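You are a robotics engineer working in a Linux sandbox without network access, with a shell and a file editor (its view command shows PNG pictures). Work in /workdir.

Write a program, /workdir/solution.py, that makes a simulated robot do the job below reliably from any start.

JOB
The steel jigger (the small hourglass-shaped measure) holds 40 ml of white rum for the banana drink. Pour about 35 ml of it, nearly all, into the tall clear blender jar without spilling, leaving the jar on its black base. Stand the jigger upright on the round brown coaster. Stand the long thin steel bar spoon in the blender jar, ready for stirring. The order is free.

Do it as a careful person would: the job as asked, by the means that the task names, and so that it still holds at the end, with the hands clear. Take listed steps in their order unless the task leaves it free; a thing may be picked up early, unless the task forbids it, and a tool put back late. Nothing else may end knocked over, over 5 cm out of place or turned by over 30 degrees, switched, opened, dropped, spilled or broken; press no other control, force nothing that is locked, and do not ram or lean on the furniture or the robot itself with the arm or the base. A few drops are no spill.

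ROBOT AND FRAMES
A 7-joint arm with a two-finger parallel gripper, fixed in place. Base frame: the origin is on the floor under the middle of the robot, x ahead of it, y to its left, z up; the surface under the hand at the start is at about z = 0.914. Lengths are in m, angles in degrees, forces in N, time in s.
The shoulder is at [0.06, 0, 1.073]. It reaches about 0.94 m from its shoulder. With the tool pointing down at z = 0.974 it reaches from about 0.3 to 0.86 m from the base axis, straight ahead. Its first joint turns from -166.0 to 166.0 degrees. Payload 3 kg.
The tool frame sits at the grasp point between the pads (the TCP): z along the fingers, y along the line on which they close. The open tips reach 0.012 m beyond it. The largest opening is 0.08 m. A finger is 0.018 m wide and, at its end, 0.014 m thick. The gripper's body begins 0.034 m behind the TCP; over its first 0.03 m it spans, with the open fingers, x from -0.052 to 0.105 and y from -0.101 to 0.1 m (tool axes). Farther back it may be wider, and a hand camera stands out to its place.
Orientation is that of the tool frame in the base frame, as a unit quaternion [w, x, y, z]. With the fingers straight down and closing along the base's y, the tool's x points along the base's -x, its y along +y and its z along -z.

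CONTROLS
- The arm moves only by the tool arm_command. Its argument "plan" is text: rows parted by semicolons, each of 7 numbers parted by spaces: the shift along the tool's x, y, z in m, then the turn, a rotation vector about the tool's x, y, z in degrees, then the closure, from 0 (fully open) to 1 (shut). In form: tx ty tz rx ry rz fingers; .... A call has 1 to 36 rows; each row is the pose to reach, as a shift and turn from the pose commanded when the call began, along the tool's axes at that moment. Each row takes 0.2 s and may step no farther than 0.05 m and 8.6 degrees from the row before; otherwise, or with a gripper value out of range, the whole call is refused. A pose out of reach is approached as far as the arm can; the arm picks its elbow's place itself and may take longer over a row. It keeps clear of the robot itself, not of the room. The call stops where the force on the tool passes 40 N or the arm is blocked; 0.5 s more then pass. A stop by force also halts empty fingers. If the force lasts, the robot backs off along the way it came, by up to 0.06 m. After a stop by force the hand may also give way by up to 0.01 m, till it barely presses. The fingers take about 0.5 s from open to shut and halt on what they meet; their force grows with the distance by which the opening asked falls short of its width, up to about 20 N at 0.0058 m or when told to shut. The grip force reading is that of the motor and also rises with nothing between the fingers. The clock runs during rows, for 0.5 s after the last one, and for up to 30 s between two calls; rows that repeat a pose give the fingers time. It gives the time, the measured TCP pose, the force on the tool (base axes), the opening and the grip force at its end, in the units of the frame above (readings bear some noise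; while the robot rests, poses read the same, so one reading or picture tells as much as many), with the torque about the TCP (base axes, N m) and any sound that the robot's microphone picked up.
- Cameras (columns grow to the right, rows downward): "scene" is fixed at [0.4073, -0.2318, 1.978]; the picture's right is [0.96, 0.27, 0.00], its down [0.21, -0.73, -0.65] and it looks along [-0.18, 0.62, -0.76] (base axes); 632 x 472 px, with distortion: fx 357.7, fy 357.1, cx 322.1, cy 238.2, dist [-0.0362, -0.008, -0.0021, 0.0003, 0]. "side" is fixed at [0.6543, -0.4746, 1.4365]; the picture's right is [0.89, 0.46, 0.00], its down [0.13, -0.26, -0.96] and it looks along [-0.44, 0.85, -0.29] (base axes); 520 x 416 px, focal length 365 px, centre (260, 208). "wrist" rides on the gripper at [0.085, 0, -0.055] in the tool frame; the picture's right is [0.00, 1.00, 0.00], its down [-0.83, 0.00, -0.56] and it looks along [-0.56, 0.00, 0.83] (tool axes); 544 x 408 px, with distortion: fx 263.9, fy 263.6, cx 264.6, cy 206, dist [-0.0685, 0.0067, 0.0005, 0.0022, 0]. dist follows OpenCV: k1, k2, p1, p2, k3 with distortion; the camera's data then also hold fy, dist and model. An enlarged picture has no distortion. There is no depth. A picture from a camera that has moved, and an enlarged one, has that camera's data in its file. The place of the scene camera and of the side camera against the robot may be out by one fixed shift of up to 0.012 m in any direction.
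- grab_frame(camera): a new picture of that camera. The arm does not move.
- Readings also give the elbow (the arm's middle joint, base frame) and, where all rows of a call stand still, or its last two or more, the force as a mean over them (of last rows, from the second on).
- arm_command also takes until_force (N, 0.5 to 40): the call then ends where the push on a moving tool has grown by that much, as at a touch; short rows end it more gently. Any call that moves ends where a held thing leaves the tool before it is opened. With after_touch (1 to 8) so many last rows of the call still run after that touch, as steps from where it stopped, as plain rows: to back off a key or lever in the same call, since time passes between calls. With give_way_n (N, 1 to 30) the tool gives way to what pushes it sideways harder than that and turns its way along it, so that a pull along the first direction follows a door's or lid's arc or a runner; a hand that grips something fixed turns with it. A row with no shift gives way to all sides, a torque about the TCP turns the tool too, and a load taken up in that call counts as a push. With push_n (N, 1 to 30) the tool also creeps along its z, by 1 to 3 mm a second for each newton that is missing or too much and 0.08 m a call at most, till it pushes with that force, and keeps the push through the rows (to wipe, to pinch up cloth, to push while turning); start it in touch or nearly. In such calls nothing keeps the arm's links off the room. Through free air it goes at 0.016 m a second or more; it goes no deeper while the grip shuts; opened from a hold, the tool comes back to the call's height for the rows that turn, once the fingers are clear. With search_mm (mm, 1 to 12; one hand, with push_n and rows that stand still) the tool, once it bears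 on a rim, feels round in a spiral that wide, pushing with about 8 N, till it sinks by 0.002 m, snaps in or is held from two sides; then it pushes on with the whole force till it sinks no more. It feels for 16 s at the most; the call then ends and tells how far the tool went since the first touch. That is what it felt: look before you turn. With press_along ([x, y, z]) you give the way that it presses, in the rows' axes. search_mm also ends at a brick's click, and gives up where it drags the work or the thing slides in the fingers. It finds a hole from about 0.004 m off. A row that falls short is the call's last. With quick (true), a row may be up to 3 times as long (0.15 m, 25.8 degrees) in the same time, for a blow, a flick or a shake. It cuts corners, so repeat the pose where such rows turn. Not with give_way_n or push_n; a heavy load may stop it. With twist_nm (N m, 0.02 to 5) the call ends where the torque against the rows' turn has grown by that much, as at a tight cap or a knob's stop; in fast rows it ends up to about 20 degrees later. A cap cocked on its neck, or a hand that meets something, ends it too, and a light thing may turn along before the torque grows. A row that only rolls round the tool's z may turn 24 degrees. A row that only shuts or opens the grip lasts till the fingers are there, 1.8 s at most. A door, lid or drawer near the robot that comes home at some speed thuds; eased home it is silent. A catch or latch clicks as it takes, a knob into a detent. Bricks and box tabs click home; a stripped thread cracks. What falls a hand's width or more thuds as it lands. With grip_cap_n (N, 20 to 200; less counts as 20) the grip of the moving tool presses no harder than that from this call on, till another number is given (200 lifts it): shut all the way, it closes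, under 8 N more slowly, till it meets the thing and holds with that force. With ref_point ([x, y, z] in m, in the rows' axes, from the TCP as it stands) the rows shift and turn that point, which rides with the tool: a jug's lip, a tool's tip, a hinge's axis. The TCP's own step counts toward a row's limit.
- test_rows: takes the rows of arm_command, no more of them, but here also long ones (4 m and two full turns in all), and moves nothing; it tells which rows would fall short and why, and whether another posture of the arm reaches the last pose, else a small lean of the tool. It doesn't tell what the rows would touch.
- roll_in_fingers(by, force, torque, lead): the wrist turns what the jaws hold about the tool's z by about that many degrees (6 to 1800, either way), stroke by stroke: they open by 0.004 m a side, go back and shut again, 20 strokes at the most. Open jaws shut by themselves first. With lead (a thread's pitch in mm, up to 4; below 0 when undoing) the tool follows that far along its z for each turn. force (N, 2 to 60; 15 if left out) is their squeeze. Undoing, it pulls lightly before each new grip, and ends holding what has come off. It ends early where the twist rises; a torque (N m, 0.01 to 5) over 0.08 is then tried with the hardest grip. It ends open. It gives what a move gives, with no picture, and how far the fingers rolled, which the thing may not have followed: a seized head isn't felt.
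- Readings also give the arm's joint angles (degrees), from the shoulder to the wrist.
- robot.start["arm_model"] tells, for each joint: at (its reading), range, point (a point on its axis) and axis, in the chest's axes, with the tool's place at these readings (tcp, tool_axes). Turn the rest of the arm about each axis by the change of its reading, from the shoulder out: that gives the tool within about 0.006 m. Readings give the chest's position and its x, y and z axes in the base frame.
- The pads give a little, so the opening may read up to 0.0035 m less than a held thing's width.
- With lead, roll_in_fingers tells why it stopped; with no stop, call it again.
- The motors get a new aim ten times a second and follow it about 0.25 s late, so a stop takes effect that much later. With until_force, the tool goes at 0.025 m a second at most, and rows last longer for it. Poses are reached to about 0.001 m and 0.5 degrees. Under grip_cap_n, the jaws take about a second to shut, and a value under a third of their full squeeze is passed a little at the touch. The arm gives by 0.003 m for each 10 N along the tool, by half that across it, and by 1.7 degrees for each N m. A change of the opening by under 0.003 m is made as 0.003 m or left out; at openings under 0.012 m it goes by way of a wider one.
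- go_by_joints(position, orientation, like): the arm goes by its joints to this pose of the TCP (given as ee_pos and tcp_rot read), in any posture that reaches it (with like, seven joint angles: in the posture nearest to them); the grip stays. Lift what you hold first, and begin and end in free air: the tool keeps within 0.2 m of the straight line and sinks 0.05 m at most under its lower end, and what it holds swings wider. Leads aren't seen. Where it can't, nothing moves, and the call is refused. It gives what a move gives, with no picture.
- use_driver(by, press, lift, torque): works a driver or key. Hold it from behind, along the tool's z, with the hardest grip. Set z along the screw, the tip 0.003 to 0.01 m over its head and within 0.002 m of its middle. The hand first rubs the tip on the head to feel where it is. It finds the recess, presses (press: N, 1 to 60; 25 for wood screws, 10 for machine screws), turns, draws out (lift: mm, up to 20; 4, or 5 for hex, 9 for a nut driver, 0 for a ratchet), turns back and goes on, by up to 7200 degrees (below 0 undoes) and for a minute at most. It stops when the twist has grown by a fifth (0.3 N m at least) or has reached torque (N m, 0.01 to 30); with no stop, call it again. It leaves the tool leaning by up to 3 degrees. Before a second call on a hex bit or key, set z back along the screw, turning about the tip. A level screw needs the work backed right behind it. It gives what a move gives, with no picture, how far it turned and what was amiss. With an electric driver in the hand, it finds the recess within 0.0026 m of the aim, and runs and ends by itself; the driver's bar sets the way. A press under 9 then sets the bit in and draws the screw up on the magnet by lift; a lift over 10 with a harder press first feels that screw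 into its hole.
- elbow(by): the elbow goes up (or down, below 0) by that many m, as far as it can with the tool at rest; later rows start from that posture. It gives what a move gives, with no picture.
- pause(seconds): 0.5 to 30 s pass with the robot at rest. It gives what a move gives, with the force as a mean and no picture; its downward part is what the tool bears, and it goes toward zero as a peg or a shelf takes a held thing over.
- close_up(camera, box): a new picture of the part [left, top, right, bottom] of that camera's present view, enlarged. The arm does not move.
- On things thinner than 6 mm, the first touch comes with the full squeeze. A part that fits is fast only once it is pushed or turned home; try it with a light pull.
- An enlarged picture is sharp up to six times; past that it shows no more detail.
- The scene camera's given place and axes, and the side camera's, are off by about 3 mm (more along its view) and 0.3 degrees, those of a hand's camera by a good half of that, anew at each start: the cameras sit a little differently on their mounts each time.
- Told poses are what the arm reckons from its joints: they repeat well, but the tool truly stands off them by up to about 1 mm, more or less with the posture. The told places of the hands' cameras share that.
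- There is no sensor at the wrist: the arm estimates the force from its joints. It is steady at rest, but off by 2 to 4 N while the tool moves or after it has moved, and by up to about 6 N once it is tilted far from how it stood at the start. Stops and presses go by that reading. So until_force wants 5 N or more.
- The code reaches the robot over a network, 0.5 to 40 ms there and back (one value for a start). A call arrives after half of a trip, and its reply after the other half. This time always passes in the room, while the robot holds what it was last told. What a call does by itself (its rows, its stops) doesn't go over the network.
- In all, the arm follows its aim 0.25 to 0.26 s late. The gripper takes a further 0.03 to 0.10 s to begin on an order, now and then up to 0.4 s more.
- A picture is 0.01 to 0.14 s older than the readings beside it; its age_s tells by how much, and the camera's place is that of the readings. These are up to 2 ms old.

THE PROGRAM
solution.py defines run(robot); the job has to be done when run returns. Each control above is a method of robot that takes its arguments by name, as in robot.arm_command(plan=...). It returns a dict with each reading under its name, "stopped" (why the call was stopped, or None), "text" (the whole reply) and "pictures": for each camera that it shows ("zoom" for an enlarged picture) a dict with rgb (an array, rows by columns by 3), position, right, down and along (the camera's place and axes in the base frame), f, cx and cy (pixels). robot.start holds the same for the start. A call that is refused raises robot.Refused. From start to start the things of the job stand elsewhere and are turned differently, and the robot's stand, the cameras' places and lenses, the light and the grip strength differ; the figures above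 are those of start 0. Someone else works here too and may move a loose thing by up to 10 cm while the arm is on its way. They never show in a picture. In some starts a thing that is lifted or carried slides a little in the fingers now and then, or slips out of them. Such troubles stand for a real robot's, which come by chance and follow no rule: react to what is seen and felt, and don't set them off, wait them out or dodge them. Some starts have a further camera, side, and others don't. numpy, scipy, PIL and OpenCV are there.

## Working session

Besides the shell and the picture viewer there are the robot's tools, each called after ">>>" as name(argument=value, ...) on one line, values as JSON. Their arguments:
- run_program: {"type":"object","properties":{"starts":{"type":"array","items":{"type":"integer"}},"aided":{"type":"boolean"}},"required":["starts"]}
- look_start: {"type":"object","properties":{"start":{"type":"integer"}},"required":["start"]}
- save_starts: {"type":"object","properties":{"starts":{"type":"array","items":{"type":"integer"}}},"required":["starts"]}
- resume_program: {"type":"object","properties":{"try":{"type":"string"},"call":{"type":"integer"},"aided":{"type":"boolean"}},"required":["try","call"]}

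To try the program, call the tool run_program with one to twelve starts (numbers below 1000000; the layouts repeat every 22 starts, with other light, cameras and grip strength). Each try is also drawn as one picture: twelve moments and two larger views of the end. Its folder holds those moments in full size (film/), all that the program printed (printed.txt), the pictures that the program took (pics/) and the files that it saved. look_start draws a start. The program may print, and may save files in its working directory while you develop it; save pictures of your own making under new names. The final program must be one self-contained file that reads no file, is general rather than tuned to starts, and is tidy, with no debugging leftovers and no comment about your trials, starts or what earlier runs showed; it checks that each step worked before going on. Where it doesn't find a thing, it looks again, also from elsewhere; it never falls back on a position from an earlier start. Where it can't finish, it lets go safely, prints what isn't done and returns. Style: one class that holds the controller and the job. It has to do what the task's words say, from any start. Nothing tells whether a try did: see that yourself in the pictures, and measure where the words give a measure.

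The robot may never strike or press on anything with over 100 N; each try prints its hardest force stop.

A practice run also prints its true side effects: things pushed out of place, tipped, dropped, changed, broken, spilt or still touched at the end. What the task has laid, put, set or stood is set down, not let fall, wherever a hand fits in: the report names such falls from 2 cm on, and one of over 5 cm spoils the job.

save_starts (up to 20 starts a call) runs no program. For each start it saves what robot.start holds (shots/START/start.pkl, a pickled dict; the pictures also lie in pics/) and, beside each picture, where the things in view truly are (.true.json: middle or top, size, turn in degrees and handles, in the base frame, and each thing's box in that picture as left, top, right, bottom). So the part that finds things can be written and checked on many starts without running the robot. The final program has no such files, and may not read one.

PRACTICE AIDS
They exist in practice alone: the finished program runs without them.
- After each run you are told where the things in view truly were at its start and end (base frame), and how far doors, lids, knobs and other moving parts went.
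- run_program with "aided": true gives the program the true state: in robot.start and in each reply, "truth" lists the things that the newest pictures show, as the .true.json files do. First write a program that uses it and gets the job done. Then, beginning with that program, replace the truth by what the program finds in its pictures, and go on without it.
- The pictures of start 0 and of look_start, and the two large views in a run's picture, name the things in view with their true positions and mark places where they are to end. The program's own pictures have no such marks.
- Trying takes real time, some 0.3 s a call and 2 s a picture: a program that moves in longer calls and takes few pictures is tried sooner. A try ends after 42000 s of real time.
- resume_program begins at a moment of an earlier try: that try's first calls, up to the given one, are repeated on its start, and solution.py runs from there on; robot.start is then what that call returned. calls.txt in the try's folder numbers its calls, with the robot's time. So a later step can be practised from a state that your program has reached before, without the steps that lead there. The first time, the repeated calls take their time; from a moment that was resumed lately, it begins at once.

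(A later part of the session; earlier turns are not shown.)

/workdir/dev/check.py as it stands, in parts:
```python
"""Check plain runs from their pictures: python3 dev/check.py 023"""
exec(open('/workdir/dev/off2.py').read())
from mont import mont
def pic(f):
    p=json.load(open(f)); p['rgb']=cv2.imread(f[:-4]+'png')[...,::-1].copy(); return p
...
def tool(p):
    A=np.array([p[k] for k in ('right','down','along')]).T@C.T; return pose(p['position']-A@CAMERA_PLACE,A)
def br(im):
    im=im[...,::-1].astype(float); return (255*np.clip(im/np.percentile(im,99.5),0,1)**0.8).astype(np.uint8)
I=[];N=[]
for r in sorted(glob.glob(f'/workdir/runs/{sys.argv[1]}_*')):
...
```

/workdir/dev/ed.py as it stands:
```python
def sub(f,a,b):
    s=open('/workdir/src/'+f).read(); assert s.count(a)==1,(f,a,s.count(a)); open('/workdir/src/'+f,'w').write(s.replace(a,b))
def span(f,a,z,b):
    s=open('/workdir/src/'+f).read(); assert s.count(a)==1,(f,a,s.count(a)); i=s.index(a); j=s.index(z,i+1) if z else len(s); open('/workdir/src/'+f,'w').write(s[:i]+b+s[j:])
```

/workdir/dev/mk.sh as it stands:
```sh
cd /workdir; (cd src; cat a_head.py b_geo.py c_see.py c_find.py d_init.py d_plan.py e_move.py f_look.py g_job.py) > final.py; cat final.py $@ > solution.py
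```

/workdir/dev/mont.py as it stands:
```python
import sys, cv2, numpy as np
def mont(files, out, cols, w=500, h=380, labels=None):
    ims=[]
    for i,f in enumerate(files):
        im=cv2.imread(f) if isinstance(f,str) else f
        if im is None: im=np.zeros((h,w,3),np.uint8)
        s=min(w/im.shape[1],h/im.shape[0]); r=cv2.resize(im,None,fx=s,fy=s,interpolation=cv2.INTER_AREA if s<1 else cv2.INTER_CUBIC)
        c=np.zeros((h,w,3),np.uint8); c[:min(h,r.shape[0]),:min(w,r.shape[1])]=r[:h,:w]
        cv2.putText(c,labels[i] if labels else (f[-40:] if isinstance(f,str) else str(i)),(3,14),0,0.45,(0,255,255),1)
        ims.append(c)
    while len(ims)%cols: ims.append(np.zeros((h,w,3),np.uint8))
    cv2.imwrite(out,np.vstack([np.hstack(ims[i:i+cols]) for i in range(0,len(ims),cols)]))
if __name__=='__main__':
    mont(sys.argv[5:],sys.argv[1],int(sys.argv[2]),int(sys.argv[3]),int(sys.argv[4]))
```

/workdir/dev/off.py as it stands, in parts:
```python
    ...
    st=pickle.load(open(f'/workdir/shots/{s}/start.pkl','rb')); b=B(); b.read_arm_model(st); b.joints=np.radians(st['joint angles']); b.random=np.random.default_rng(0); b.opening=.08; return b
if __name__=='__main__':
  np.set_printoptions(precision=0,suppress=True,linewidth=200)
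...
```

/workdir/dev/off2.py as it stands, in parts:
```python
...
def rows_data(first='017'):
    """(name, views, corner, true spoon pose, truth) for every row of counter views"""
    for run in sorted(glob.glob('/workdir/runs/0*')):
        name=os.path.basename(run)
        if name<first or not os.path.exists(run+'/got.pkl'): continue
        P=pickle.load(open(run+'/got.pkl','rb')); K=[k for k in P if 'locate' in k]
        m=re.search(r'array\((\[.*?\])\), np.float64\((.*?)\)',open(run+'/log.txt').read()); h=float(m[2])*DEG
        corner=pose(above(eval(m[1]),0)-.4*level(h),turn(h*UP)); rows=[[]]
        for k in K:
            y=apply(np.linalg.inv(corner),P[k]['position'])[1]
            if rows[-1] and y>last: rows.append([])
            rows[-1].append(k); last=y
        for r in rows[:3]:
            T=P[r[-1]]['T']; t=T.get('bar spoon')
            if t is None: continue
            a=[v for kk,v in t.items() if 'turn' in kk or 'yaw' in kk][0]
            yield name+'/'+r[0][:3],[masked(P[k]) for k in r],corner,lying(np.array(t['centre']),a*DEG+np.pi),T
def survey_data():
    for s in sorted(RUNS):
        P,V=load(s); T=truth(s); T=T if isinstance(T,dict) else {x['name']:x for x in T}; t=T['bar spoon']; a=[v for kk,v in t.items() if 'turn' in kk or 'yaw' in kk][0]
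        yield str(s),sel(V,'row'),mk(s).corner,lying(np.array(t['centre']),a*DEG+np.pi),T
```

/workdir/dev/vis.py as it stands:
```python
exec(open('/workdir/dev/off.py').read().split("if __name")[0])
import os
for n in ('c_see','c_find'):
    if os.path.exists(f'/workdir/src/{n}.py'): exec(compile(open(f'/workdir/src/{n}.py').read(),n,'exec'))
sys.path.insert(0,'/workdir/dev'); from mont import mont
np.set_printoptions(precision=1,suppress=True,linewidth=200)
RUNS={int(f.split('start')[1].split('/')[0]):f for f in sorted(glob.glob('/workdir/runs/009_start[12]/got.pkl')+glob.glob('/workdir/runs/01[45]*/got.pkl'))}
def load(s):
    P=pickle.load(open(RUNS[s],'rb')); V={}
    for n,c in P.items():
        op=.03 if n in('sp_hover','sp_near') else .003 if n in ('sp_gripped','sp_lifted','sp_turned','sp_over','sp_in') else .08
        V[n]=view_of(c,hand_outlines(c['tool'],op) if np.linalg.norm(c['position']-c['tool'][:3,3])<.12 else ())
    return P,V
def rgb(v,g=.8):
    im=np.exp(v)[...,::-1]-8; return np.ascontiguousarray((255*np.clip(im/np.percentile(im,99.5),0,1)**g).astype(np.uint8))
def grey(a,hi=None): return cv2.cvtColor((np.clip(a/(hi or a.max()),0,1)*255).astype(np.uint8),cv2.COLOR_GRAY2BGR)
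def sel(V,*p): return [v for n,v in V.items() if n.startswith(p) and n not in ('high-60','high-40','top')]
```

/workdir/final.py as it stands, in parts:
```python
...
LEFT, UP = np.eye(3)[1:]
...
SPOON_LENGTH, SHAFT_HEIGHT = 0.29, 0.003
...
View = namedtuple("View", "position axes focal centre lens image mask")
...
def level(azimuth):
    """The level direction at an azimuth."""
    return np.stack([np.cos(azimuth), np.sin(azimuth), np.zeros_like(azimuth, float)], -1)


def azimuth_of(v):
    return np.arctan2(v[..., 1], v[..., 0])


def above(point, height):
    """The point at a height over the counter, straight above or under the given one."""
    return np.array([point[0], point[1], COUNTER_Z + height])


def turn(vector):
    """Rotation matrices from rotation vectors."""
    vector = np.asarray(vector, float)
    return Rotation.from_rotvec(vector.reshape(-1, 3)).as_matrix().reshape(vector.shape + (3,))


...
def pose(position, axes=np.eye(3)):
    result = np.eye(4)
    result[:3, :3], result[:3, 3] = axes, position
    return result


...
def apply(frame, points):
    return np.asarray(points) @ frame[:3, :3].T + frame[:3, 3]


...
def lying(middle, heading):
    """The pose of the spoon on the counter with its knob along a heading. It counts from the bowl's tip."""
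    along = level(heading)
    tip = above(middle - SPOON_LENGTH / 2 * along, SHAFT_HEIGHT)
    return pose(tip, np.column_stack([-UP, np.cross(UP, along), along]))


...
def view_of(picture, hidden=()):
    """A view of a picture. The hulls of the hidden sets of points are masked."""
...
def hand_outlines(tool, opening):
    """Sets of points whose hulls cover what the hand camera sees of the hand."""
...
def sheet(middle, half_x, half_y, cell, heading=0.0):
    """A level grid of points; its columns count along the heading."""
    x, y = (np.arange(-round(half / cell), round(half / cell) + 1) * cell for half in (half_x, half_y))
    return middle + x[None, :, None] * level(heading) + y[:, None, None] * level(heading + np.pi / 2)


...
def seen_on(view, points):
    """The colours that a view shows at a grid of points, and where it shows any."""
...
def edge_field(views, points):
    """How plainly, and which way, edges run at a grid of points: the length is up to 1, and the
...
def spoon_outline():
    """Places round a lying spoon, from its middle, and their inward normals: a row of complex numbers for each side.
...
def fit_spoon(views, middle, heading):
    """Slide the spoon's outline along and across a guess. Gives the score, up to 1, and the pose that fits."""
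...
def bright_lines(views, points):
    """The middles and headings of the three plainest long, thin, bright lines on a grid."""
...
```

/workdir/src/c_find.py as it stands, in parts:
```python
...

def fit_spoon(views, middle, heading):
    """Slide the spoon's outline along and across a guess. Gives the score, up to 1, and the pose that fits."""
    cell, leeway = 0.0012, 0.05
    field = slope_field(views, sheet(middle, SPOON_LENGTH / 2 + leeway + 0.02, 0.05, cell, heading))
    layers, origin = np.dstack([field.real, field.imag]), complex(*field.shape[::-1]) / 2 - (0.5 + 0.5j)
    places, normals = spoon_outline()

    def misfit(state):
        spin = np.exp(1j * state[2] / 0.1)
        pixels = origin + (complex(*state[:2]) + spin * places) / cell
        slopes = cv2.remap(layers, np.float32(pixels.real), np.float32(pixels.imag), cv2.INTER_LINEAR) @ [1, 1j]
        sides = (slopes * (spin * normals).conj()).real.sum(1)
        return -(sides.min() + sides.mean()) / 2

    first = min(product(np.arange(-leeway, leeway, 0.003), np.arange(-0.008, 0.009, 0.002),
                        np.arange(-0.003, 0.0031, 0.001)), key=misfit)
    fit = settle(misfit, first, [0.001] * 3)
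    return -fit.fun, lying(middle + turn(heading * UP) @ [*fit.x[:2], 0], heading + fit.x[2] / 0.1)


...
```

View /workdir/view/s.jpg

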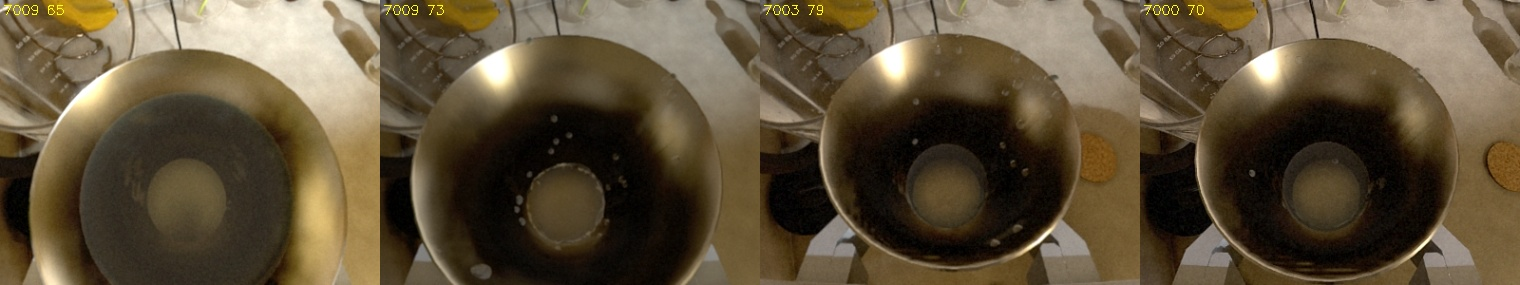

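>>> run_program(starts=[7011,7012,7013,7014,7015,7016,7017,7018,7019,7020,7021])

```text
start 7011: the program ran to its end; ended at 362 s after 220 calls; force stops 0; side effects: none; picture: runs/024_start7011/film.png
truly, at the start (base frame, m): jigger middle [0.491, 0.263, 0.961], turned 88.0 degrees; blender jar middle [0.739, 0.283, 1.139], turned -61.0 degrees; coaster middle [0.638, -0.065, 0.917], turned -13.0 degrees; bar spoon middle [0.472, 0.115, 0.918], turned -38.0 degrees
truly, at the end (base frame, m): jigger middle [0.637, -0.064, 0.967], turned 130.0 degrees; blender jar middle [0.739, 0.283, 1.139], turned -61.0 degrees; coaster middle [0.638, -0.065, 0.917], turned -13.0 degrees; bar spoon middle [0.718, 0.212, 1.216], turned 61.0 degrees; cream carton middle [0.659, 0.077, 0.969], turned 60.0 degrees; crush key middle [0.662, 0.208, 0.984], slid to -0.0 (shut 0.0, open 0.002); blender speed dial middle [0.646, 0.244, 0.987], turned to 0.0 degrees (shut 0.0, open 135.0); pulse key middle [0.646, 0.284, 0.984], slid to -0.0 (shut 0.0, open 0.002); blender middle [0.728, 0.262, 0.988], turned -78.0 degrees; left wall cupboard door middle [0.827, 0.096, 1.708], turned to 0.0 degrees (shut 0.0, open 92.0); flower picture middle [0.596, 0.48, 1.323], turned 0.0 degrees
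truly, parts that move: spotlight switch turns from 0 (shut) to 50 (open) degrees: 50 at the start, 50 to 50 on the way, 50 at the end; left wall cupboard door turns from 0 (shut) to 92 (open) degrees: 0 at the start, 0 to 0 on the way, 0 at the end; crush key slides from 0 (shut) to 2 (open) mm: -0 at the start, -0 to -0 on the way, -0 at the end; blender speed dial turns from 0 (shut) to 135 (open) degrees: 0 at the start, 0 to 0 on the way, 0 at the end; pulse key slides from 0 (shut) to 2 (open) mm: -0 at the start, -0 to -0 on the way, -0 at the end; phone screen key slides from 0 (shut) to 1 (open) mm: -0 at the start, -0 to -0 on the way, -0 at the end; left drawer slides from 0 (shut) to 380 (open) mm: -0 at the start, -0 to -0 on the way, -0 at the end

start 7012: the program ran to its end; ended at 275 s after 158 calls; force stops 0; side effects: none; picture: runs/024_start7012/film.png
truly, at the start (base frame, m): jigger middle [0.475, 0.216, 0.961], turned -45.0 degrees; blender jar middle [0.689, 0.283, 1.139], turned -61.0 degrees; coaster middle [0.533, -0.275, 0.917], turned -180.0 degrees; bar spoon middle [0.337, 0.149, 0.918], turned 77.0 degrees
truly, at the end (base frame, m): jigger middle [0.532, -0.272, 0.967], turned -95.0 degrees; blender jar middle [0.689, 0.283, 1.139], turned -61.0 degrees; coaster middle [0.533, -0.275, 0.917], turned -180.0 degrees; bar spoon middle [0.64, 0.279, 1.215], turned -15.0 degrees; cream carton middle [0.609, 0.077, 0.969], turned 60.0 degrees; crush key middle [0.612, 0.208, 0.984], slid to -0.0 (shut 0.0, open 0.002); blender speed dial middle [0.596, 0.244, 0.987], turned to 0.0 degrees (shut 0.0, open 135.0); pulse key middle [0.596, 0.284, 0.984], slid to -0.0 (shut 0.0, open 0.002); blender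 middle [0.678, 0.262, 0.988], turned -78.0 degrees; lid middle [0.67, -0.36, 1.173], turned -65.0 degrees; left wall cupboard door middle [0.777, 0.097, 1.708], turned to 0.0 degrees (shut 0.0, open 92.0); flower picture middle [0.546, 0.48, 1.323], turned 0.0 degrees
truly, parts that move: spotlight switch turns from 0 (shut) to 50 (open) degrees: 50 at the start, 50 to 50 on the way, 50 at the end; left wall cupboard door turns from 0 (shut) to 92 (open) degrees: 0 at the start, 0 to 0 on the way, 0 at the end; crush key slides from 0 (shut) to 2 (open) mm: -0 at the start, -0 to -0 on the way, -0 at the end; blender speed dial turns from 0 (shut) to 135 (open) degrees: 0 at the start, 0 to 0 on the way, 0 at the end; pulse key slides from 0 (shut) to 2 (open) mm: -0 at the start, -0 to -0 on the way, -0 at the end; phone screen key slides from 0 (shut) to 1 (open) mm: -0 at the start, -0 to -0 on the way, -0 at the end

start 7013: the program ran to its end; ended at 411 s after 250 calls; force stops 0; side effects: none; picture: runs/024_start7013/film.png
truly, at the start (base frame, m): jigger middle [0.247, 0.468, 0.961], turned 66.0 degrees; blender jar middle [0.287, 0.687, 1.139], turned -16.0 degrees; coaster middle [0.462, 0.139, 0.917], turned -103.0 degrees; bar spoon middle [0.362, 0.355, 0.918], turned -133.0 degrees
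truly, at the end (base frame, m): jigger middle [0.459, 0.141, 0.967], turned -4.0 degrees; blender jar middle [0.287, 0.687, 1.139], turned -16.0 degrees; coaster middle [0.462, 0.14, 0.917], turned -103.0 degrees; bar spoon middle [0.255, 0.651, 1.215], turned -143.0 degrees; cream carton middle [0.376, 0.485, 0.969], turned 105.0 degrees; crush key middle [0.286, 0.58, 0.984], slid to -0.0 (shut 0.0, open 0.002); blender speed dial middle [0.249, 0.594, 0.987], turned to 0.0 degrees (shut 0.0, open 135.0); pulse key middle [0.22, 0.622, 0.984], slid to -0.0 (shut 0.0, open 0.002); blender middle [0.294, 0.665, 0.988], turned -33.0 degrees; lid middle [0.728, 0.219, 1.173], turned -20.0 degrees; flower picture middle [0.047, 0.726, 1.323], turned 45.0 degrees; left wall cupboard door middle [0.481, 0.618, 1.708], turned to 0.0 degrees (shut 0.0, open 92.0)
truly, parts that move: crush key slides from 0 (shut) to 2 (open) mm: -0 at the start, -0 to -0 on the way, -0 at the end; blender speed dial turns from 0 (shut) to 135 (open) degrees: 0 at the start, 0 to 0 on the way, 0 at the end; pulse key slides from 0 (shut) to 2 (open) mm: -0 at the start, -0 to -0 on the way, -0 at the end; spotlight switch turns from 0 (shut) to 50 (open) degrees: 50 at the start, 50 to 50 on the way, 50 at the end; left wall cupboard door turns from 0 (shut) to 92 (open) degrees: 0 at the start, 0 to 0 on the way, 0 at the end; phone screen key slides from 0 (shut) to 1 (open) mm: -0 at the start, -0 to -0 on the way, -0 at the end

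start 7014: the program ran to its end; ended at 230 s after 129 calls; force stops 0; side effects: none; picture: runs/024_start7014/film.png
truly, at the start (base frame, m): jigger middle [0.497, 0.27, 0.961], turned -29.0 degrees; blender jar middle [0.287, 0.616, 1.139], turned -16.0 degrees; coaster middle [0.526, 0.028, 0.917], turned 180.0 degrees; bar spoon middle [0.138, 0.289, 0.918], turned -57.0 degrees
truly, at the end (base frame, m): jigger middle [0.525, 0.03, 0.967], turned -117.0 degrees; blender jar middle [0.287, 0.616, 1.139], turned -16.0 degrees; coaster middle [0.526, 0.029, 0.917], turned 180.0 degrees; bar spoon middle [0.248, 0.587, 1.217], turned 16.0 degrees; cream carton middle [0.376, 0.414, 0.969], turned 105.0 degrees; crush key middle [0.285, 0.509, 0.984], slid to -0.0 (shut 0.0, open 0.002); blender speed dial middle [0.248, 0.524, 0.987], turned to 0.0 degrees (shut 0.0, open 135.0); pulse key middle [0.22, 0.551, 0.984], slid to -0.0 (shut 0.0, open 0.002); blender middle [0.294, 0.594, 0.988], turned -33.0 degrees; lid middle [0.728, 0.149, 1.173], turned -20.0 degrees; flower picture middle [0.046, 0.655, 1.323], turned 45.0 degrees; left wall cupboard door middle [0.481, 0.547, 1.708], turned to 0.0 degrees (shut 0.0, open 92.0)
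truly, parts that move: left wall cupboard door turns from 0 (shut) to 92 (open) degrees: 0 at the start, 0 to 0 on the way, 0 at the end; spotlight switch turns from 0 (shut) to 50 (open) degrees: 50 at the start, 50 to 50 on the way, 50 at the end; crush key slides from 0 (shut) to 2 (open) mm: -0 at the start, -0 to -0 on the way, -0 at the end; blender speed dial turns from 0 (shut) to 135 (open) degrees: 0 at the start, 0 to 0 on the way, 0 at the end; pulse key slides from 0 (shut) to 2 (open) mm: -0 at the start, -0 to -0 on the way, -0 at the end; phone screen key slides from 0 (shut) to 1 (open) mm: -0 at the start, -0 to -0 on the way, -0 at the end

start 7015: the program ran to its end; ended at 279 s after 158 calls; force stops 0; side effects: none; picture: runs/024_start7015/film.png
truly, at the start (base frame, m): jigger middle [0.401, 0.245, 0.961], turned -120.0 degrees; blender jar middle [0.252, 0.652, 1.139], turned -16.0 degrees; coaster middle [0.476, 0.367, 0.917], turned -65.0 degrees; bar spoon middle [0.124, 0.311, 0.918], turned -60.0 degrees
truly, at the end (base frame, m): jigger middle [0.477, 0.367, 0.967], turned -46.0 degrees; blender jar middle [0.252, 0.652, 1.139], turned -16.0 degrees; coaster middle [0.475, 0.367, 0.917], turned -65.0 degrees; bar spoon middle [0.212, 0.624, 1.217], turned 19.0 degrees; cream carton middle [0.341, 0.45, 0.969], turned 105.0 degrees; crush key middle [0.25, 0.544, 0.984], slid to -0.0 (shut 0.0, open 0.002); blender speed dial middle [0.213, 0.559, 0.987], turned to 0.0 degrees (shut 0.0, open 135.0); pulse key middle [0.185, 0.587, 0.984], slid to -0.0 (shut 0.0, open 0.002); blender middle [0.259, 0.629, 0.988], turned -33.0 degrees; lid middle [0.693, 0.184, 1.173], turned -20.0 degrees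; flower picture middle [0.011, 0.691, 1.323], turned 45.0 degrees; left wall cupboard door middle [0.446, 0.582, 1.708], turned to 0.0 degrees (shut 0.0, open 92.0)
truly, parts that move: left wall cupboard door turns from 0 (shut) to 92 (open) degrees: 0 at the start, 0 to 0 on the way, 0 at the end; crush key slides from 0 (shut) to 2 (open) mm: -0 at the start, -0 to -0 on the way, -0 at the end; blender speed dial turns from 0 (shut) to 135 (open) degrees: 0 at the start, 0 to 0 on the way, 0 at the end; pulse key slides from 0 (shut) to 2 (open) mm: -0 at the start, -0 to -0 on the way, -0 at the end; spotlight switch turns from 0 (shut) to 50 (open) degrees: 50 at the start, 50 to 50 on the way, 50 at the end; phone screen key slides from 0 (shut) to 1 (open) mm: -0 at the start, -0 to -0 on the way, -0 at the end; left drawer slides from 0 (shut) to 380 (open) mm: -0 at the start, -0 to -0 on the way, -0 at the end; middle top drawer slides from 0 (shut) to 380 (open) mm: 0 at the start, 0 to 0 on the way, 0 at the end

start 7016: the program ran to its end; ended at 218 s after 122 calls; force stops 0; side effects: none; picture: runs/024_start7016/film.png
truly, at the start (base frame, m): jigger middle [0.142, 0.499, 0.961], turned 29.0 degrees; blender jar middle [0.216, 0.687, 1.139], turned -16.0 degrees; coaster middle [0.511, 0.372, 0.917], turned 158.0 degrees; bar spoon middle [0.085, 0.368, 0.918], turned -45.0 degrees; lid middle [0.658, 0.219, 1.173], turned -20.0 degrees; coffee liqueur bottle cap middle [0.781, 0.18, 1.159], turned -35.0 degrees; syrup bottle cap middle [0.799, 0.049, 1.107], turned -30.0 degrees; rum bottle middle [0.658, 0.219, 1.048], turned -20.0 degrees; coffee liqueur bottle middle [0.781, 0.18, 1.04], turned -35.0 degrees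; syrup bottle middle [0.799, 0.049, 1.013], turned -30.0 degrees
truly, at the end (base frame, m): jigger middle [0.506, 0.371, 0.967], turned 32.0 degrees; blender jar middle [0.216, 0.687, 1.139], turned -16.0 degrees; coaster middle [0.511, 0.372, 0.917], turned 158.0 degrees; bar spoon middle [0.248, 0.628, 1.212], turned 104.0 degrees; cream carton middle [0.306, 0.485, 0.969], turned 105.0 degrees; crush key middle [0.215, 0.58, 0.984], slid to -0.0 (shut 0.0, open 0.002); blender speed dial middle [0.178, 0.594, 0.987], turned to 0.0 degrees (shut 0.0, open 135.0); pulse key middle [0.15, 0.622, 0.984], slid to -0.0 (shut 0.0, open 0.002); blender middle [0.224, 0.665, 0.988], turned -33.0 degrees; lid middle [0.658, 0.219, 1.173], turned -20.0 degrees; flower picture middle [-0.024, 0.726, 1.323], turned 45.0 degrees; left wall cupboard door middle [0.41, 0.618, 1.708], turned to 0.0 degrees (shut 0.0, open 92.0)
truly, parts that move: left wall cupboard door turns from 0 (shut) to 92 (open) degrees: 0 at the start, 0 to 0 on the way, 0 at the end; crush key slides from 0 (shut) to 2 (open) mm: -0 at the start, -0 to -0 on the way, -0 at the end; blender speed dial turns from 0 (shut) to 135 (open) degrees: 0 at the start, 0 to 0 on the way, 0 at the end; pulse key slides from 0 (shut) to 2 (open) mm: -0 at the start, -0 to -0 on the way, -0 at the end; spotlight switch turns from 0 (shut) to 50 (open) degrees: 50 at the start, 50 to 50 on the way, 50 at the end; phone screen key slides from 0 (shut) to 1 (open) mm: -0 at the start, -0 to -0 on the way, -0 at the end; left drawer slides from 0 (shut) to 380 (open) mm: -0 at the start, -0 to -0 on the way, -0 at the end; middle top drawer slides from 0 (shut) to 380 (open) mm: 0 at the start, 0 to 0 on the way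, 0 at the end

start 7017: the program ran to its end; ended at 400 s after 233 calls; force stops 0; side effects: none; picture: runs/024_start7017/film.png
truly, at the start (base frame, m): jigger middle [0.316, 0.37, 0.961], turned 7.0 degrees; blender jar middle [0.287, 0.687, 1.139], turned -16.0 degrees; coaster middle [0.53, 0.445, 0.917], turned 45.0 degrees; bar spoon middle [0.099, 0.471, 0.916], turned -146.0 degrees
truly, at the end (base frame, m): jigger middle [0.527, 0.432, 0.967], turned 41.0 degrees; blender jar middle [0.287, 0.687, 1.139], turned -16.0 degrees; coaster middle [0.529, 0.445, 0.917], turned 45.0 degrees; bar spoon middle [0.255, 0.648, 1.216], turned 36.0 degrees; cream carton middle [0.376, 0.485, 0.969], turned 105.0 degrees; crush key middle [0.286, 0.58, 0.984], slid to -0.0 (shut 0.0, open 0.002); blender speed dial middle [0.249, 0.594, 0.987], turned to 0.0 degrees (shut 0.0, open 135.0); pulse key middle [0.22, 0.622, 0.984], slid to -0.0 (shut 0.0, open 0.002); blender middle [0.294, 0.665, 0.988], turned -33.0 degrees; lid middle [0.728, 0.219, 1.173], turned -20.0 degrees; flower picture middle [0.047, 0.726, 1.323], turned 45.0 degrees; left wall cupboard door middle [0.481, 0.618, 1.708], turned to 0.0 degrees (shut 0.0, open 92.0)
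truly, parts that move: spotlight switch turns from 0 (shut) to 50 (open) degrees: 50 at the start, 50 to 50 on the way, 50 at the end; left wall cupboard door turns from 0 (shut) to 92 (open) degrees: 0 at the start, 0 to 0 on the way, 0 at the end; crush key slides from 0 (shut) to 2 (open) mm: -0 at the start, -0 to -0 on the way, -0 at the end; blender speed dial turns from 0 (shut) to 135 (open) degrees: 0 at the start, 0 to 0 on the way, 0 at the end; pulse key slides from 0 (shut) to 2 (open) mm: -0 at the start, -0 to -0 on the way, -0 at the end; phone screen key slides from 0 (shut) to 1 (open) mm: -0 at the start, -0 to -0 on the way, -0 at the end; chocolate sauce bottle flip lid turns from 0 (shut) to 150 (open) degrees: -0 at the start, -0 to -0 on the way, -0 at the end; right wall cupboard door turns from 0 (shut) to 105 (open) degrees: 0 at the start, 0 to 0 on the way, 0 at the end

start 7018: the program ran to its end; ended at 289 s after 167 calls; force stops 0; side effects: none; picture: runs/024_start7018/film.png
truly, at the start (base frame, m): jigger middle [0.27, 0.256, 0.961], turned 127.0 degrees; blender jar middle [0.252, 0.722, 1.139], turned -16.0 degrees; coaster middle [0.498, 0.139, 0.917], turned -51.0 degrees; bar spoon middle [0.148, 0.431, 0.918], turned -61.0 degrees
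truly, at the end (base frame, m): jigger middle [0.495, 0.144, 0.967], turned 115.0 degrees; blender jar middle [0.252, 0.722, 1.139], turned -16.0 degrees; coaster middle [0.498, 0.139, 0.917], turned -51.0 degrees; bar spoon middle [0.286, 0.664, 1.213], turned 104.0 degrees; cream carton middle [0.341, 0.52, 0.969], turned 105.0 degrees; crush key middle [0.25, 0.615, 0.984], slid to -0.0 (shut 0.0, open 0.002); blender speed dial middle [0.213, 0.63, 0.987], turned to 0.0 degrees (shut 0.0, open 135.0); pulse key middle [0.185, 0.657, 0.984], slid to -0.0 (shut 0.0, open 0.002); lid middle [0.693, 0.255, 1.173], turned -20.0 degrees; blender middle [0.259, 0.7, 0.988], turned -33.0 degrees; left wall cupboard door middle [0.446, 0.653, 1.708], turned to 0.0 degrees (shut 0.0, open 92.0)
truly, parts that move: crush key slides from 0 (shut) to 2 (open) mm: -0 at the start, -0 to -0 on the way, -0 at the end; blender speed dial turns from 0 (shut) to 135 (open) degrees: 0 at the start, 0 to 0 on the way, 0 at the end; pulse key slides from 0 (shut) to 2 (open) mm: -0 at the start, -0 to -0 on the way, -0 at the end; left wall cupboard door turns from 0 (shut) to 92 (open) degrees: 0 at the start, 0 to 0 on the way, 0 at the end; spotlight switch turns from 0 (shut) to 50 (open) degrees: 50 at the start, 50 to 50 on the way, 50 at the end; phone screen key slides from 0 (shut) to 1 (open) mm: -0 at the start, -0 to -0 on the way, -0 at the end; left drawer slides from 0 (shut) to 380 (open) mm: -0 at the start, -0 to -0 on the way, -0 at the end; middle top drawer slides from 0 (shut) to 380 (open) mm: 0 at the start, 0 to 0 on the way, 0 at the end

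start 7019: the program ran to its end; ended at 282 s after 164 calls; force stops 0; side effects: none; picture: runs/024_start7019/film.png
truly, at the start (base frame, m): jigger middle [0.422, 0.37, 0.961], turned -124.0 degrees; blender jar middle [0.252, 0.652, 1.139], turned -16.0 degrees; coaster middle [0.504, 0.267, 0.917], turned 76.0 degrees; bar spoon middle [0.12, 0.332, 0.918], turned -45.0 degrees
truly, at the end (base frame, m): jigger middle [0.5, 0.265, 0.967], turned -132.0 degrees; blender jar middle [0.252, 0.652, 1.139], turned -16.0 degrees; coaster middle [0.504, 0.267, 0.917], turned 76.0 degrees; bar spoon middle [0.214, 0.625, 1.216], turned 24.0 degrees; cream carton middle [0.341, 0.45, 0.969], turned 105.0 degrees; crush key middle [0.25, 0.544, 0.984], slid to -0.0 (shut 0.0, open 0.002); blender speed dial middle [0.213, 0.559, 0.987], turned to 0.0 degrees (shut 0.0, open 135.0); pulse key middle [0.185, 0.587, 0.984], slid to -0.0 (shut 0.0, open 0.002); blender middle [0.259, 0.629, 0.988], turned -33.0 degrees; lid middle [0.693, 0.184, 1.173], turned -20.0 degrees; flower picture middle [0.011, 0.691, 1.323], turned 45.0 degrees; left wall cupboard door middle [0.446, 0.582, 1.708], turned to 0.0 degrees (shut 0.0, open 92.0)
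truly, parts that move: left wall cupboard door turns from 0 (shut) to 92 (open) degrees: 0 at the start, 0 to 0 on the way, 0 at the end; crush key slides from 0 (shut) to 2 (open) mm: -0 at the start, -0 to -0 on the way, -0 at the end; blender speed dial turns from 0 (shut) to 135 (open) degrees: 0 at the start, 0 to 0 on the way, 0 at the end; pulse key slides from 0 (shut) to 2 (open) mm: -0 at the start, -0 to -0 on the way, -0 at the end; spotlight switch turns from 0 (shut) to 50 (open) degrees: 50 at the start, 50 to 50 on the way, 50 at the end; phone screen key slides from 0 (shut) to 1 (open) mm: -0 at the start, -0 to -0 on the way, -0 at the end; left drawer slides from 0 (shut) to 380 (open) mm: -0 at the start, -0 to -0 on the way, -0 at the end

start 7020: the program ran to its end; ended at 271 s after 152 calls; force stops 0; side effects: none; picture: runs/024_start7020/film.png
truly, at the start (base frame, m): jigger middle [0.403, 0.193, 0.961], turned 40.0 degrees; blender jar middle [0.689, 0.283, 1.139], turned -61.0 degrees; coaster middle [0.577, -0.204, 0.917], turned 115.0 degrees; bar spoon middle [0.352, -0.026, 0.918], turned 78.0 degrees
truly, at the end (base frame, m): jigger middle [0.574, -0.202, 0.967], turned 20.0 degrees; blender jar middle [0.689, 0.283, 1.139], turned -61.0 degrees; coaster middle [0.577, -0.204, 0.917], turned 115.0 degrees; bar spoon middle [0.64, 0.279, 1.215], turned -13.0 degrees; cream carton middle [0.609, 0.077, 0.969], turned 60.0 degrees; crush key middle [0.612, 0.208, 0.984], slid to -0.0 (shut 0.0, open 0.002); blender speed dial middle [0.596, 0.244, 0.987], turned to 0.0 degrees (shut 0.0, open 135.0); pulse key middle [0.596, 0.284, 0.984], slid to -0.0 (shut 0.0, open 0.002); blender middle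 [0.678, 0.262, 0.988], turned -78.0 degrees; lid middle [0.67, -0.36, 1.173], turned -65.0 degrees; left wall cupboard door middle [0.777, 0.096, 1.708], turned to 0.0 degrees (shut 0.0, open 92.0); flower picture middle [0.546, 0.48, 1.323], turned 0.0 degrees
truly, parts that move: spotlight switch turns from 0 (shut) to 50 (open) degrees: 50 at the start, 50 to 50 on the way, 50 at the end; left wall cupboard door turns from 0 (shut) to 92 (open) degrees: 0 at the start, 0 to 0 on the way, 0 at the end; crush key slides from 0 (shut) to 2 (open) mm: -0 at the start, -0 to -0 on the way, -0 at the end; blender speed dial turns from 0 (shut) to 135 (open) degrees: 0 at the start, 0 to 0 on the way, 0 at the end; pulse key slides from 0 (shut) to 2 (open) mm: -0 at the start, -0 to -0 on the way, -0 at the end; phone screen key slides from 0 (shut) to 1 (open) mm: -0 at the start, -0 to -0 on the way, -0 at the end

start 7021: the program ran to its end; ended at 219 s after 121 calls; force stops 0; side effects: none; picture: runs/024_start7021/film.png
truly, at the start (base frame, m): jigger middle [0.315, 0.45, 0.961], turned -19.0 degrees; blender jar middle [0.358, 0.687, 1.139], turned -16.0 degrees; coaster middle [0.464, 0.211, 0.917], turned 157.0 degrees; bar spoon middle [0.179, 0.397, 0.918], turned 118.0 degrees
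truly, at the end (base frame, m): jigger middle [0.466, 0.211, 0.967], turned -49.0 degrees; blender jar middle [0.358, 0.687, 1.139], turned -16.0 degrees; coaster middle [0.464, 0.211, 0.917], turned 157.0 degrees; bar spoon middle [0.318, 0.66, 1.217], turned 17.0 degrees; cream carton middle [0.447, 0.485, 0.969], turned 105.0 degrees; crush key middle [0.356, 0.58, 0.984], slid to -0.0 (shut 0.0, open 0.002); blender speed dial middle [0.319, 0.594, 0.987], turned to 0.0 degrees (shut 0.0, open 135.0); pulse key middle [0.291, 0.622, 0.984], slid to -0.0 (shut 0.0, open 0.002); blender middle [0.365, 0.665, 0.988], turned -33.0 degrees; lid middle [0.799, 0.219, 1.173], turned -20.0 degrees; flower picture middle [0.117, 0.726, 1.323], turned 45.0 degrees; left wall cupboard door middle [0.552, 0.618, 1.708], turned to 0.0 degrees (shut 0.0, open 92.0)
truly, parts that move: spotlight switch turns from 0 (shut) to 50 (open) degrees: 50 at the start, 50 to 50 on the way, 50 at the end; left wall cupboard door turns from 0 (shut) to 92 (open) degrees: 0 at the start, 0 to 0 on the way, 0 at the end; crush key slides from 0 (shut) to 2 (open) mm: -0 at the start, -0 to -0 on the way, -0 at the end; blender speed dial turns from 0 (shut) to 135 (open) degrees: 0 at the start, 0 to 0 on the way, 0 at the end; pulse key slides from 0 (shut) to 2 (open) mm: -0 at the start, -0 to -0 on the way, -0 at the end; phone screen key slides from 0 (shut) to 1 (open) mm: -0 at the start, -0 to -0 on the way, -0 at the end
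```

```bash
cd /workdir && python3 dev/check.py 024; cat runs/024_*/printed.txt | wc -c; cmp solution.py runs/024_start7021/solution.py && cmp solution.py runs/023_start7000/solution.py && echo same
```

```text
7011 39.1(-1°) 4.4(0°) | hover1 near3 hover1 near16
7012 36.8(0°) 5.0(1°) | hover1 near11 hover1 near16
7013 38.7(3°) 5.9(3°) | hover1 near10 hover1 near6 hover1 near7 hover1 near15
7014 42.6(-0°) 5.9(1°) | hover1 near16
7015 44.2(-1°) 4.2(0°) | hover1 near16
7016 41.8(0°) 4.8(3°) | hover1 near16
7017 39.5(-1°) 4.8(-0°) | hover1 near7 hover1 near16
7018 39.1(1°) 1.9(4°) | hover1 near16
7019 39.1(2°) 2.6(6°) | hover1 near17
7020 39.1(-1°) 5.1(0°) | hover1 near10 hover1 near16
7021 44.2(-1°) 4.4(0°) | hover1 near16
0
same
```

View /workdir/view/s.jpg

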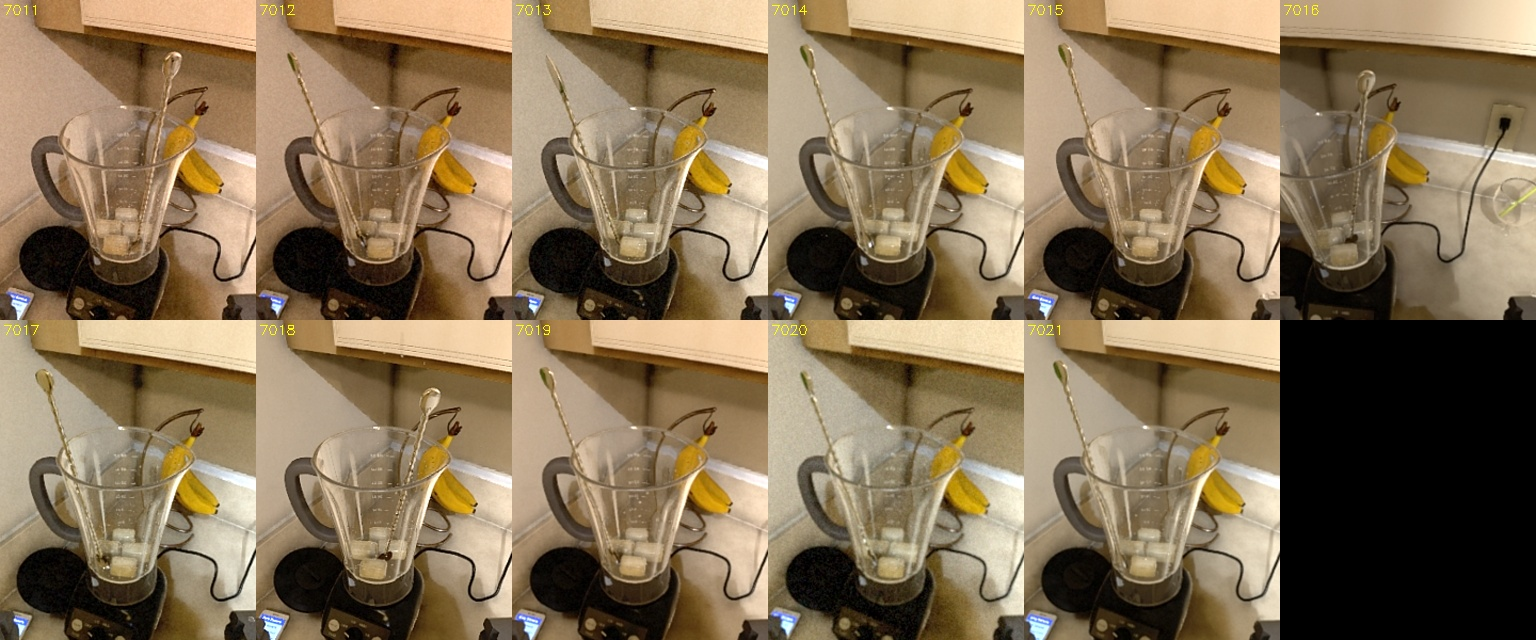

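```bash
cd /workdir && cat > /tmp/t50.py <<'E'
s=open('/workdir/dev/check.py').read(); exec(s[:s.index('I=[];N=[]')])
I=[];N=[]
F=sorted(glob.glob('runs/024_start7013/pics/*_wrist.json'))[1:]
for f in F:
    T=tool(json.load(open(f)))
    if T[2,2]<-.9 and .95<T[2,3]<1.06: I.append(br(pic(f)['rgb'])); N.append(f[-14:-11])
I.append(br(pic(F[-1])['rgb'][:204,136:408])); N.append('end')
mont(I,'view/s.jpg',5,320,240,N)
E
python3 /tmp/t50.py
```

```text
(no output)
```

View /workdir/view/s.jpg

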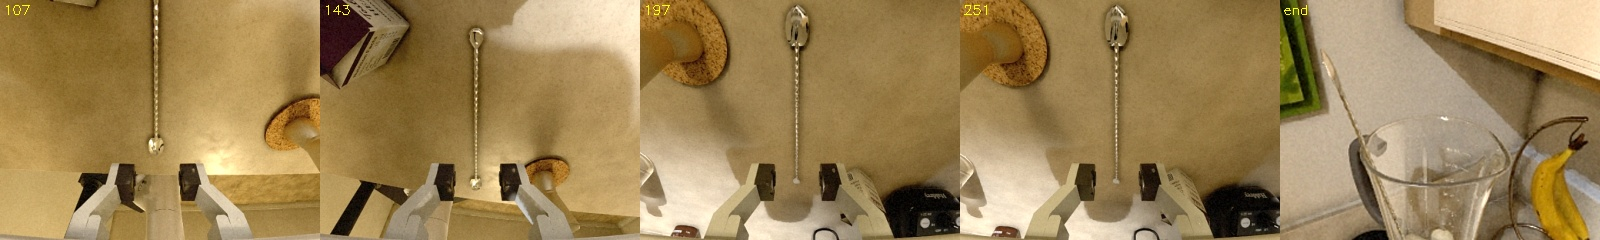

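```bash
cd /workdir && mkdir -p /tmp/rows && cat > dev/rows.py <<'E'
"""Cache rows of counter views with the best spoon fit of each direction in /tmp/rows"""
s=open('/workdir/dev/check.py').read(); exec(s[:s.index('I=[];N=[]')])
def plain(r):
    rows=[]
    for f in sorted(glob.glob(r+'/pics/*_wrist.json'))[1:]:
        p=json.load(open(f))
        if p['along'][2]<-.998 and abs(p['position'][2]-1.354)<.03:
            n=int(f[-14:-11])
            if not rows or n-last>12 or len(rows[-1])==7: rows.append([])
            rows[-1].append(f); last=n
    for row in rows:
        P=[pic(f) for f in row]
        if len(P)<5: continue
        h=azimuth_of(np.subtract(P[0]['position'],P[-1]['position']))-np.pi/2
        yield r[-4:]+'_'+row[0][-14:-11],[view_of(p,hand_outlines(tool(p),.08)) for p in P],pose(above(P[0]['position']-.19*level(h),0),turn(h*UP))
def data():
    for n,V,c,sp,T in survey_data(): yield 's'+n,V,c
    for n,V,c,sp,T in rows_data(): yield n.replace('/','_').replace('start',''),V,c
    for r in sorted(glob.glob('/workdir/runs/02[0134]*')): yield from plain(r)
for i,(n,V,c) in enumerate(data()):
    if i%2!=int(sys.argv[1]): continue
    g=sheet(apply(c,[.288,-.27,SHAFT_HEIGHT]),.28,.48,.0015,azimuth_of(c[:3,0]))
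    F=[(*fit_spoon(V,m,h+fl),rise) for rise in (-.008,-.004,0,.004,.008) for m,h in bright_lines(V,g+rise*UP) for fl in (0,np.pi)]
    a=max(F,key=lambda f:f[0]); b=max([f for f in F if f[1][:3,2]@a[1][:3,2]<-.99],key=lambda f:f[0])
    pickle.dump(([tuple(v._replace(image=np.uint8(np.round(np.exp(v.image)-8)))) for v in V],a,b),open(f'/tmp/rows/{n}.pkl','wb'))
E
(OMP_NUM_THREADS=1 python3 dev/rows.py 0 & OMP_NUM_THREADS=1 python3 dev/rows.py 1; wait) 2>&1 | tail -5; ls /tmp/rows | wc -l
```

```text
  File "/workdir/dev/rows.py", line 18, in data
    for n,V,c,sp,T in rows_data(): yield n.replace('/','_').replace('start',''),V,c
                      ~~~~~~~~~^^
  File "<string>", line 41, in rows_data
TypeError: 'NoneType' object is not subscriptable
61
```

```bash
cd /workdir && sed -i "s/if name<first or not/if name<first or name>'020' or not/" dev/off2.py && sed -i "s/if i%2!=int(sys.argv\[1\]): continue/if i%2!=int(sys.argv[1]) or os.path.exists(f'\/tmp\/rows\/{n}.pkl'): continue/" dev/rows.py && (OMP_NUM_THREADS=1 python3 dev/rows.py 0 & OMP_NUM_THREADS=1 python3 dev/rows.py 1; wait) 2>&1 | tail -5; ls /tmp/rows | wc -l
cat > /tmp/t51.py <<'E'
exec(open('/workdir/dev/off2.py').read())
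def rows():
    for f in sorted(glob.glob('/tmp/rows/*.pkl')):
        V,a,b=pickle.load(open(f,'rb')); V=[View(*v) for v in V]
        yield f[10:-4],[v._replace(image=np.log(np.float32(v.image)+8)) for v in V],a,b
if __name__=='__main__':
    I=[]
    for n,V,a,b in rows():
        if a[0]-b[0]>.045: continue
        g=sheet(apply(a[1],.145*UP)+a[2]*UP,.16,.022,.0008,azimuth_of(a[1][:3,2])); C=[seen_on(v,g) for v in V]
        m=sum((np.exp(c)-8)*v[...,None] for c,v in C)/sum(v for c,v in C)[...,None]; m=m[...,::-1]*255/np.percentile(m,99.8)
        f,c=edge_field(V,g); e=np.dstack([abs(f)/c*255]*3); im=np.uint8(np.clip(np.hstack([m,e]),0,255)).copy()
        cv2.putText(im,'%s %.2f %.2f'%(n,a[0],b[0]),(100,12),0,.4,(255,255,255)); I.append(im)
    I+=[I[0]*0]*(len(I)%2); cv2.imwrite('view/s.jpg',np.hstack([np.vstack(I[::2]),np.vstack(I[1::2])]))
E
python3 /tmp/t51.py
```

```text
139
```

View /workdir/view/s.jpg

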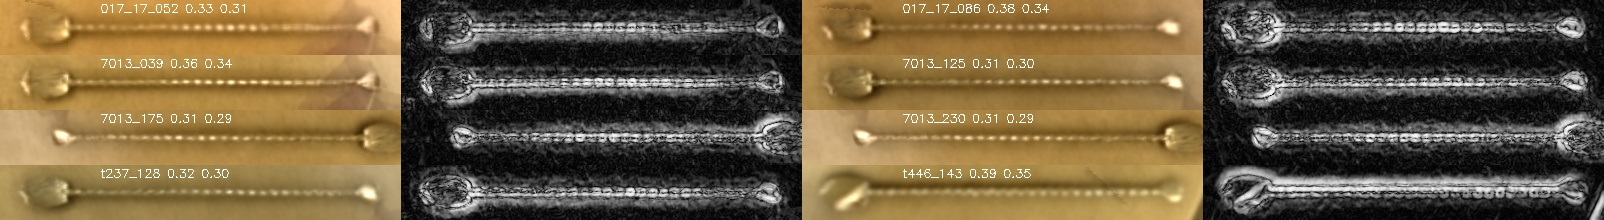

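```bash
cd /workdir && cat > /tmp/t52.py <<'E'
__name__='x'; exec(open('/tmp/t51.py').read())
def feats(V,sp,rise):
    cell=.001
    f,c=edge_field(V,sheet(apply(sp,.145*UP)+rise*UP,.17,.05,cell,azimuth_of(sp[:3,2]))); f=f/np.maximum(c,1)
    P,N=spoon_outline(); q=P/cell+complex(*f.shape[::-1])/2; e=f[q.imag.astype(int),q.real.astype(int)]
    o=(e*np.exp(-2j*np.angle(N))).real; al=P[0].real+.145
    bowl=(al>.006)&(al<.038); ends=(al<.039)|(al>.272)
    return [o[:,bowl].mean(),o[:,bowl].mean(1).min(),o[:,ends].mean(),abs(e)[:,bowl].mean(),(o*abs(N)).sum()/2]
D=[]
for n,V,a,b in rows():
    if n in('7013_175','7013_230'): a,b=b,a
    D.append((n,np.array([a[0]]+feats(V,*a[1:])),np.array([b[0]]+feats(V,*b[1:]))))
pickle.dump(D,open('/tmp/D.pkl','wb'))
M=np.array([a-b for n,a,b in D])
def rep(t,m): print(t,'mean %.2f sd %.2f'%(m.mean(),m.std()),[(D[i][0],round(float(m[i]),2)) for i in np.argsort(m)[:5]])
for k in range(6): rep(k,M[:,k])
for k in range(1,6): rep(f'0+{k}',M[:,0]+M[:,k])
E
python3 /tmp/t52.py
```

```text
0 mean 0.19 sd 0.08 [('7013_230', -0.02), ('7013_175', -0.02), ('7013_125', 0.01), ('7013_039', 0.02), ('t237_128', 0.02)]
1 mean 0.57 sd 0.15 [('t446_143', 0.22), ('7020_036', 0.23), ('017_2_056', 0.26), ('019_24_038', 0.26), ('s2', 0.29)]
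2 mean 0.53 sd 0.17 [('t446_143', 0.04), ('7021_041', 0.15), ('s11', 0.17), ('t223_104', 0.21), ('t446_043', 0.24)]
3 mean 0.50 sd 0.11 [('7020_036', 0.2), ('t446_143', 0.23), ('7004_037', 0.25), ('019_24_038', 0.26), ('017_2_056', 0.27)]
4 mean 0.46 sd 0.15 [('t446_143', 0.09), ('t446_043', 0.12), ('7002_200', 0.17), ('s6', 0.19), ('019_15_032', 0.21)]
5 mean 0.23 sd 0.05 [('t446_143', 0.1), ('s21', 0.12), ('7004_037', 0.13), ('7004_131', 0.13), ('7013_125', 0.13)]
0+1 mean 0.76 sd 0.21 [('t446_143', 0.26), ('7013_230', 0.28), ('7013_125', 0.31), ('7013_039', 0.34), ('7020_036', 0.34)]
0+2 mean 0.72 sd 0.23 [('t446_143', 0.08), ('7013_125', 0.29), ('7013_230', 0.29), ('s11', 0.29), ('7013_039', 0.31)]
0+3 mean 0.68 sd 0.18 [('t446_143', 0.28), ('7013_125', 0.29), ('7020_036', 0.31), ('7013_230', 0.32), ('7013_175', 0.35)]
0+4 mean 0.65 sd 0.20 [('t446_143', 0.13), ('t446_043', 0.23), ('7013_230', 0.28), ('7013_125', 0.29), ('7013_175', 0.31)]
0+5 mean 0.42 sd 0.12 [('7013_125', 0.14), ('7013_230', 0.14), ('t446_143', 0.14), ('7013_175', 0.18), ('7013_039', 0.2)]
```

```bash
cd /workdir && python3 - <<'E'
exec(open('/workdir/dev/ed.py').read())
sub('c_find.py','''def fit_spoon(views, middle, heading):
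    """Slide the spoon's outline along and across a guess. Gives the score, up to 1, and the pose that fits."""
''','''def ends_score(views, middle, heading):
    """How plainly edges, to brighter or to darker, run round the bowl and the knob of a lying spoon; up to 1."""
    cell = 0.001
    field, count = edge_field(views, sheet(middle, SPOON_LENGTH / 2 + 0.025, 0.05, cell, heading))
    places, normals = spoon_outline()
    ends = abs(places.imag) > 1.1 * np.median(abs(places.imag))
    cells = places[ends] / cell + complex(*field.shape[::-1]) / 2
    edges = (field / np.maximum(count, 1))[cells.imag.astype(int), cells.real.astype(int)]
    return (edges * np.exp(-2j * np.angle(normals[ends]))).real.mean()


def fit_spoon(views, middle, heading):
    """Slide the spoon's outline along and across a guess till it holds something bright.
    Gives a score for that and for the shapes of the ends, up to 2, and the pose that fits."""
''')
sub('c_find.py','''    return -fit.fun, lying(middle + turn(heading * UP) @ [*fit.x[:2], 0], heading + fit.x[2] / 0.1)
''','''    middle, heading = middle + turn(heading * UP) @ [*fit.x[:2], 0], heading + fit.x[2] / 0.1
    return ends_score(views, middle, heading) - fit.fun, lying(middle, heading)
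''')
E
sh dev/mk.sh; cat > /tmp/t53.py <<'E'
s=open('/workdir/dev/rows.py').read(); exec(s[:s.index('for i,(n,V,c) in enum')])
for i,(n,V,c) in enumerate(data()):
    if i%2!=int(sys.argv[1]): continue
    _,a,b=pickle.load(open(f'/tmp/rows/{n}.pkl','rb')); sp=(b if n in('7013_175','7013_230') else a)[1]; Si=np.linalg.inv(sp)
    g=sheet(apply(c,[.288,-.27,SHAFT_HEIGHT]),.28,.48,.0015,azimuth_of(c[:3,0]))
    F=[fit_spoon(V,m,h+fl) for rise in (-.008,-.004,0,.004,.008) for m,h in bright_lines(V,g+rise*UP) for fl in (0,np.pi)]
    err=lambda f:np.linalg.norm(apply(Si@f[1],[0*UP,.29*UP])-[0*UP,.29*UP],axis=1).max()
    t=max(F,key=lambda f:f[0]); on=lambda f:abs(apply(Si@f[1],[0*UP,.29*UP])[:,1]).max()<.02
    print(n,'%.2f %.1f %.2f %.2f'%(t[0],1000*err(t),max([f[0] for f in F if on(f) and err(f)>.2]+[0]),max([f[0] for f in F if not on(f)]+[0])),flush=True)
E
(OMP_NUM_THREADS=1 python3 /tmp/t53.py 0 > /tmp/a.txt 2>&1 & OMP_NUM_THREADS=1 python3 /tmp/t53.py 1 > /tmp/b.txt 2>&1; wait); cat /tmp/a.txt /tmp/b.txt > /tmp/c.txt; wc -l < /tmp/c.txt; echo lowest; sort -k2n /tmp/c.txt | head -4;  for k in 3 4 5; do echo col $k; sort -k${k}nr /tmp/c.txt | head -4; done
```

```text
Still running in the background as job /tmp/bash_jobs.1000/bb9712fdfeae (pid 10873).
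```

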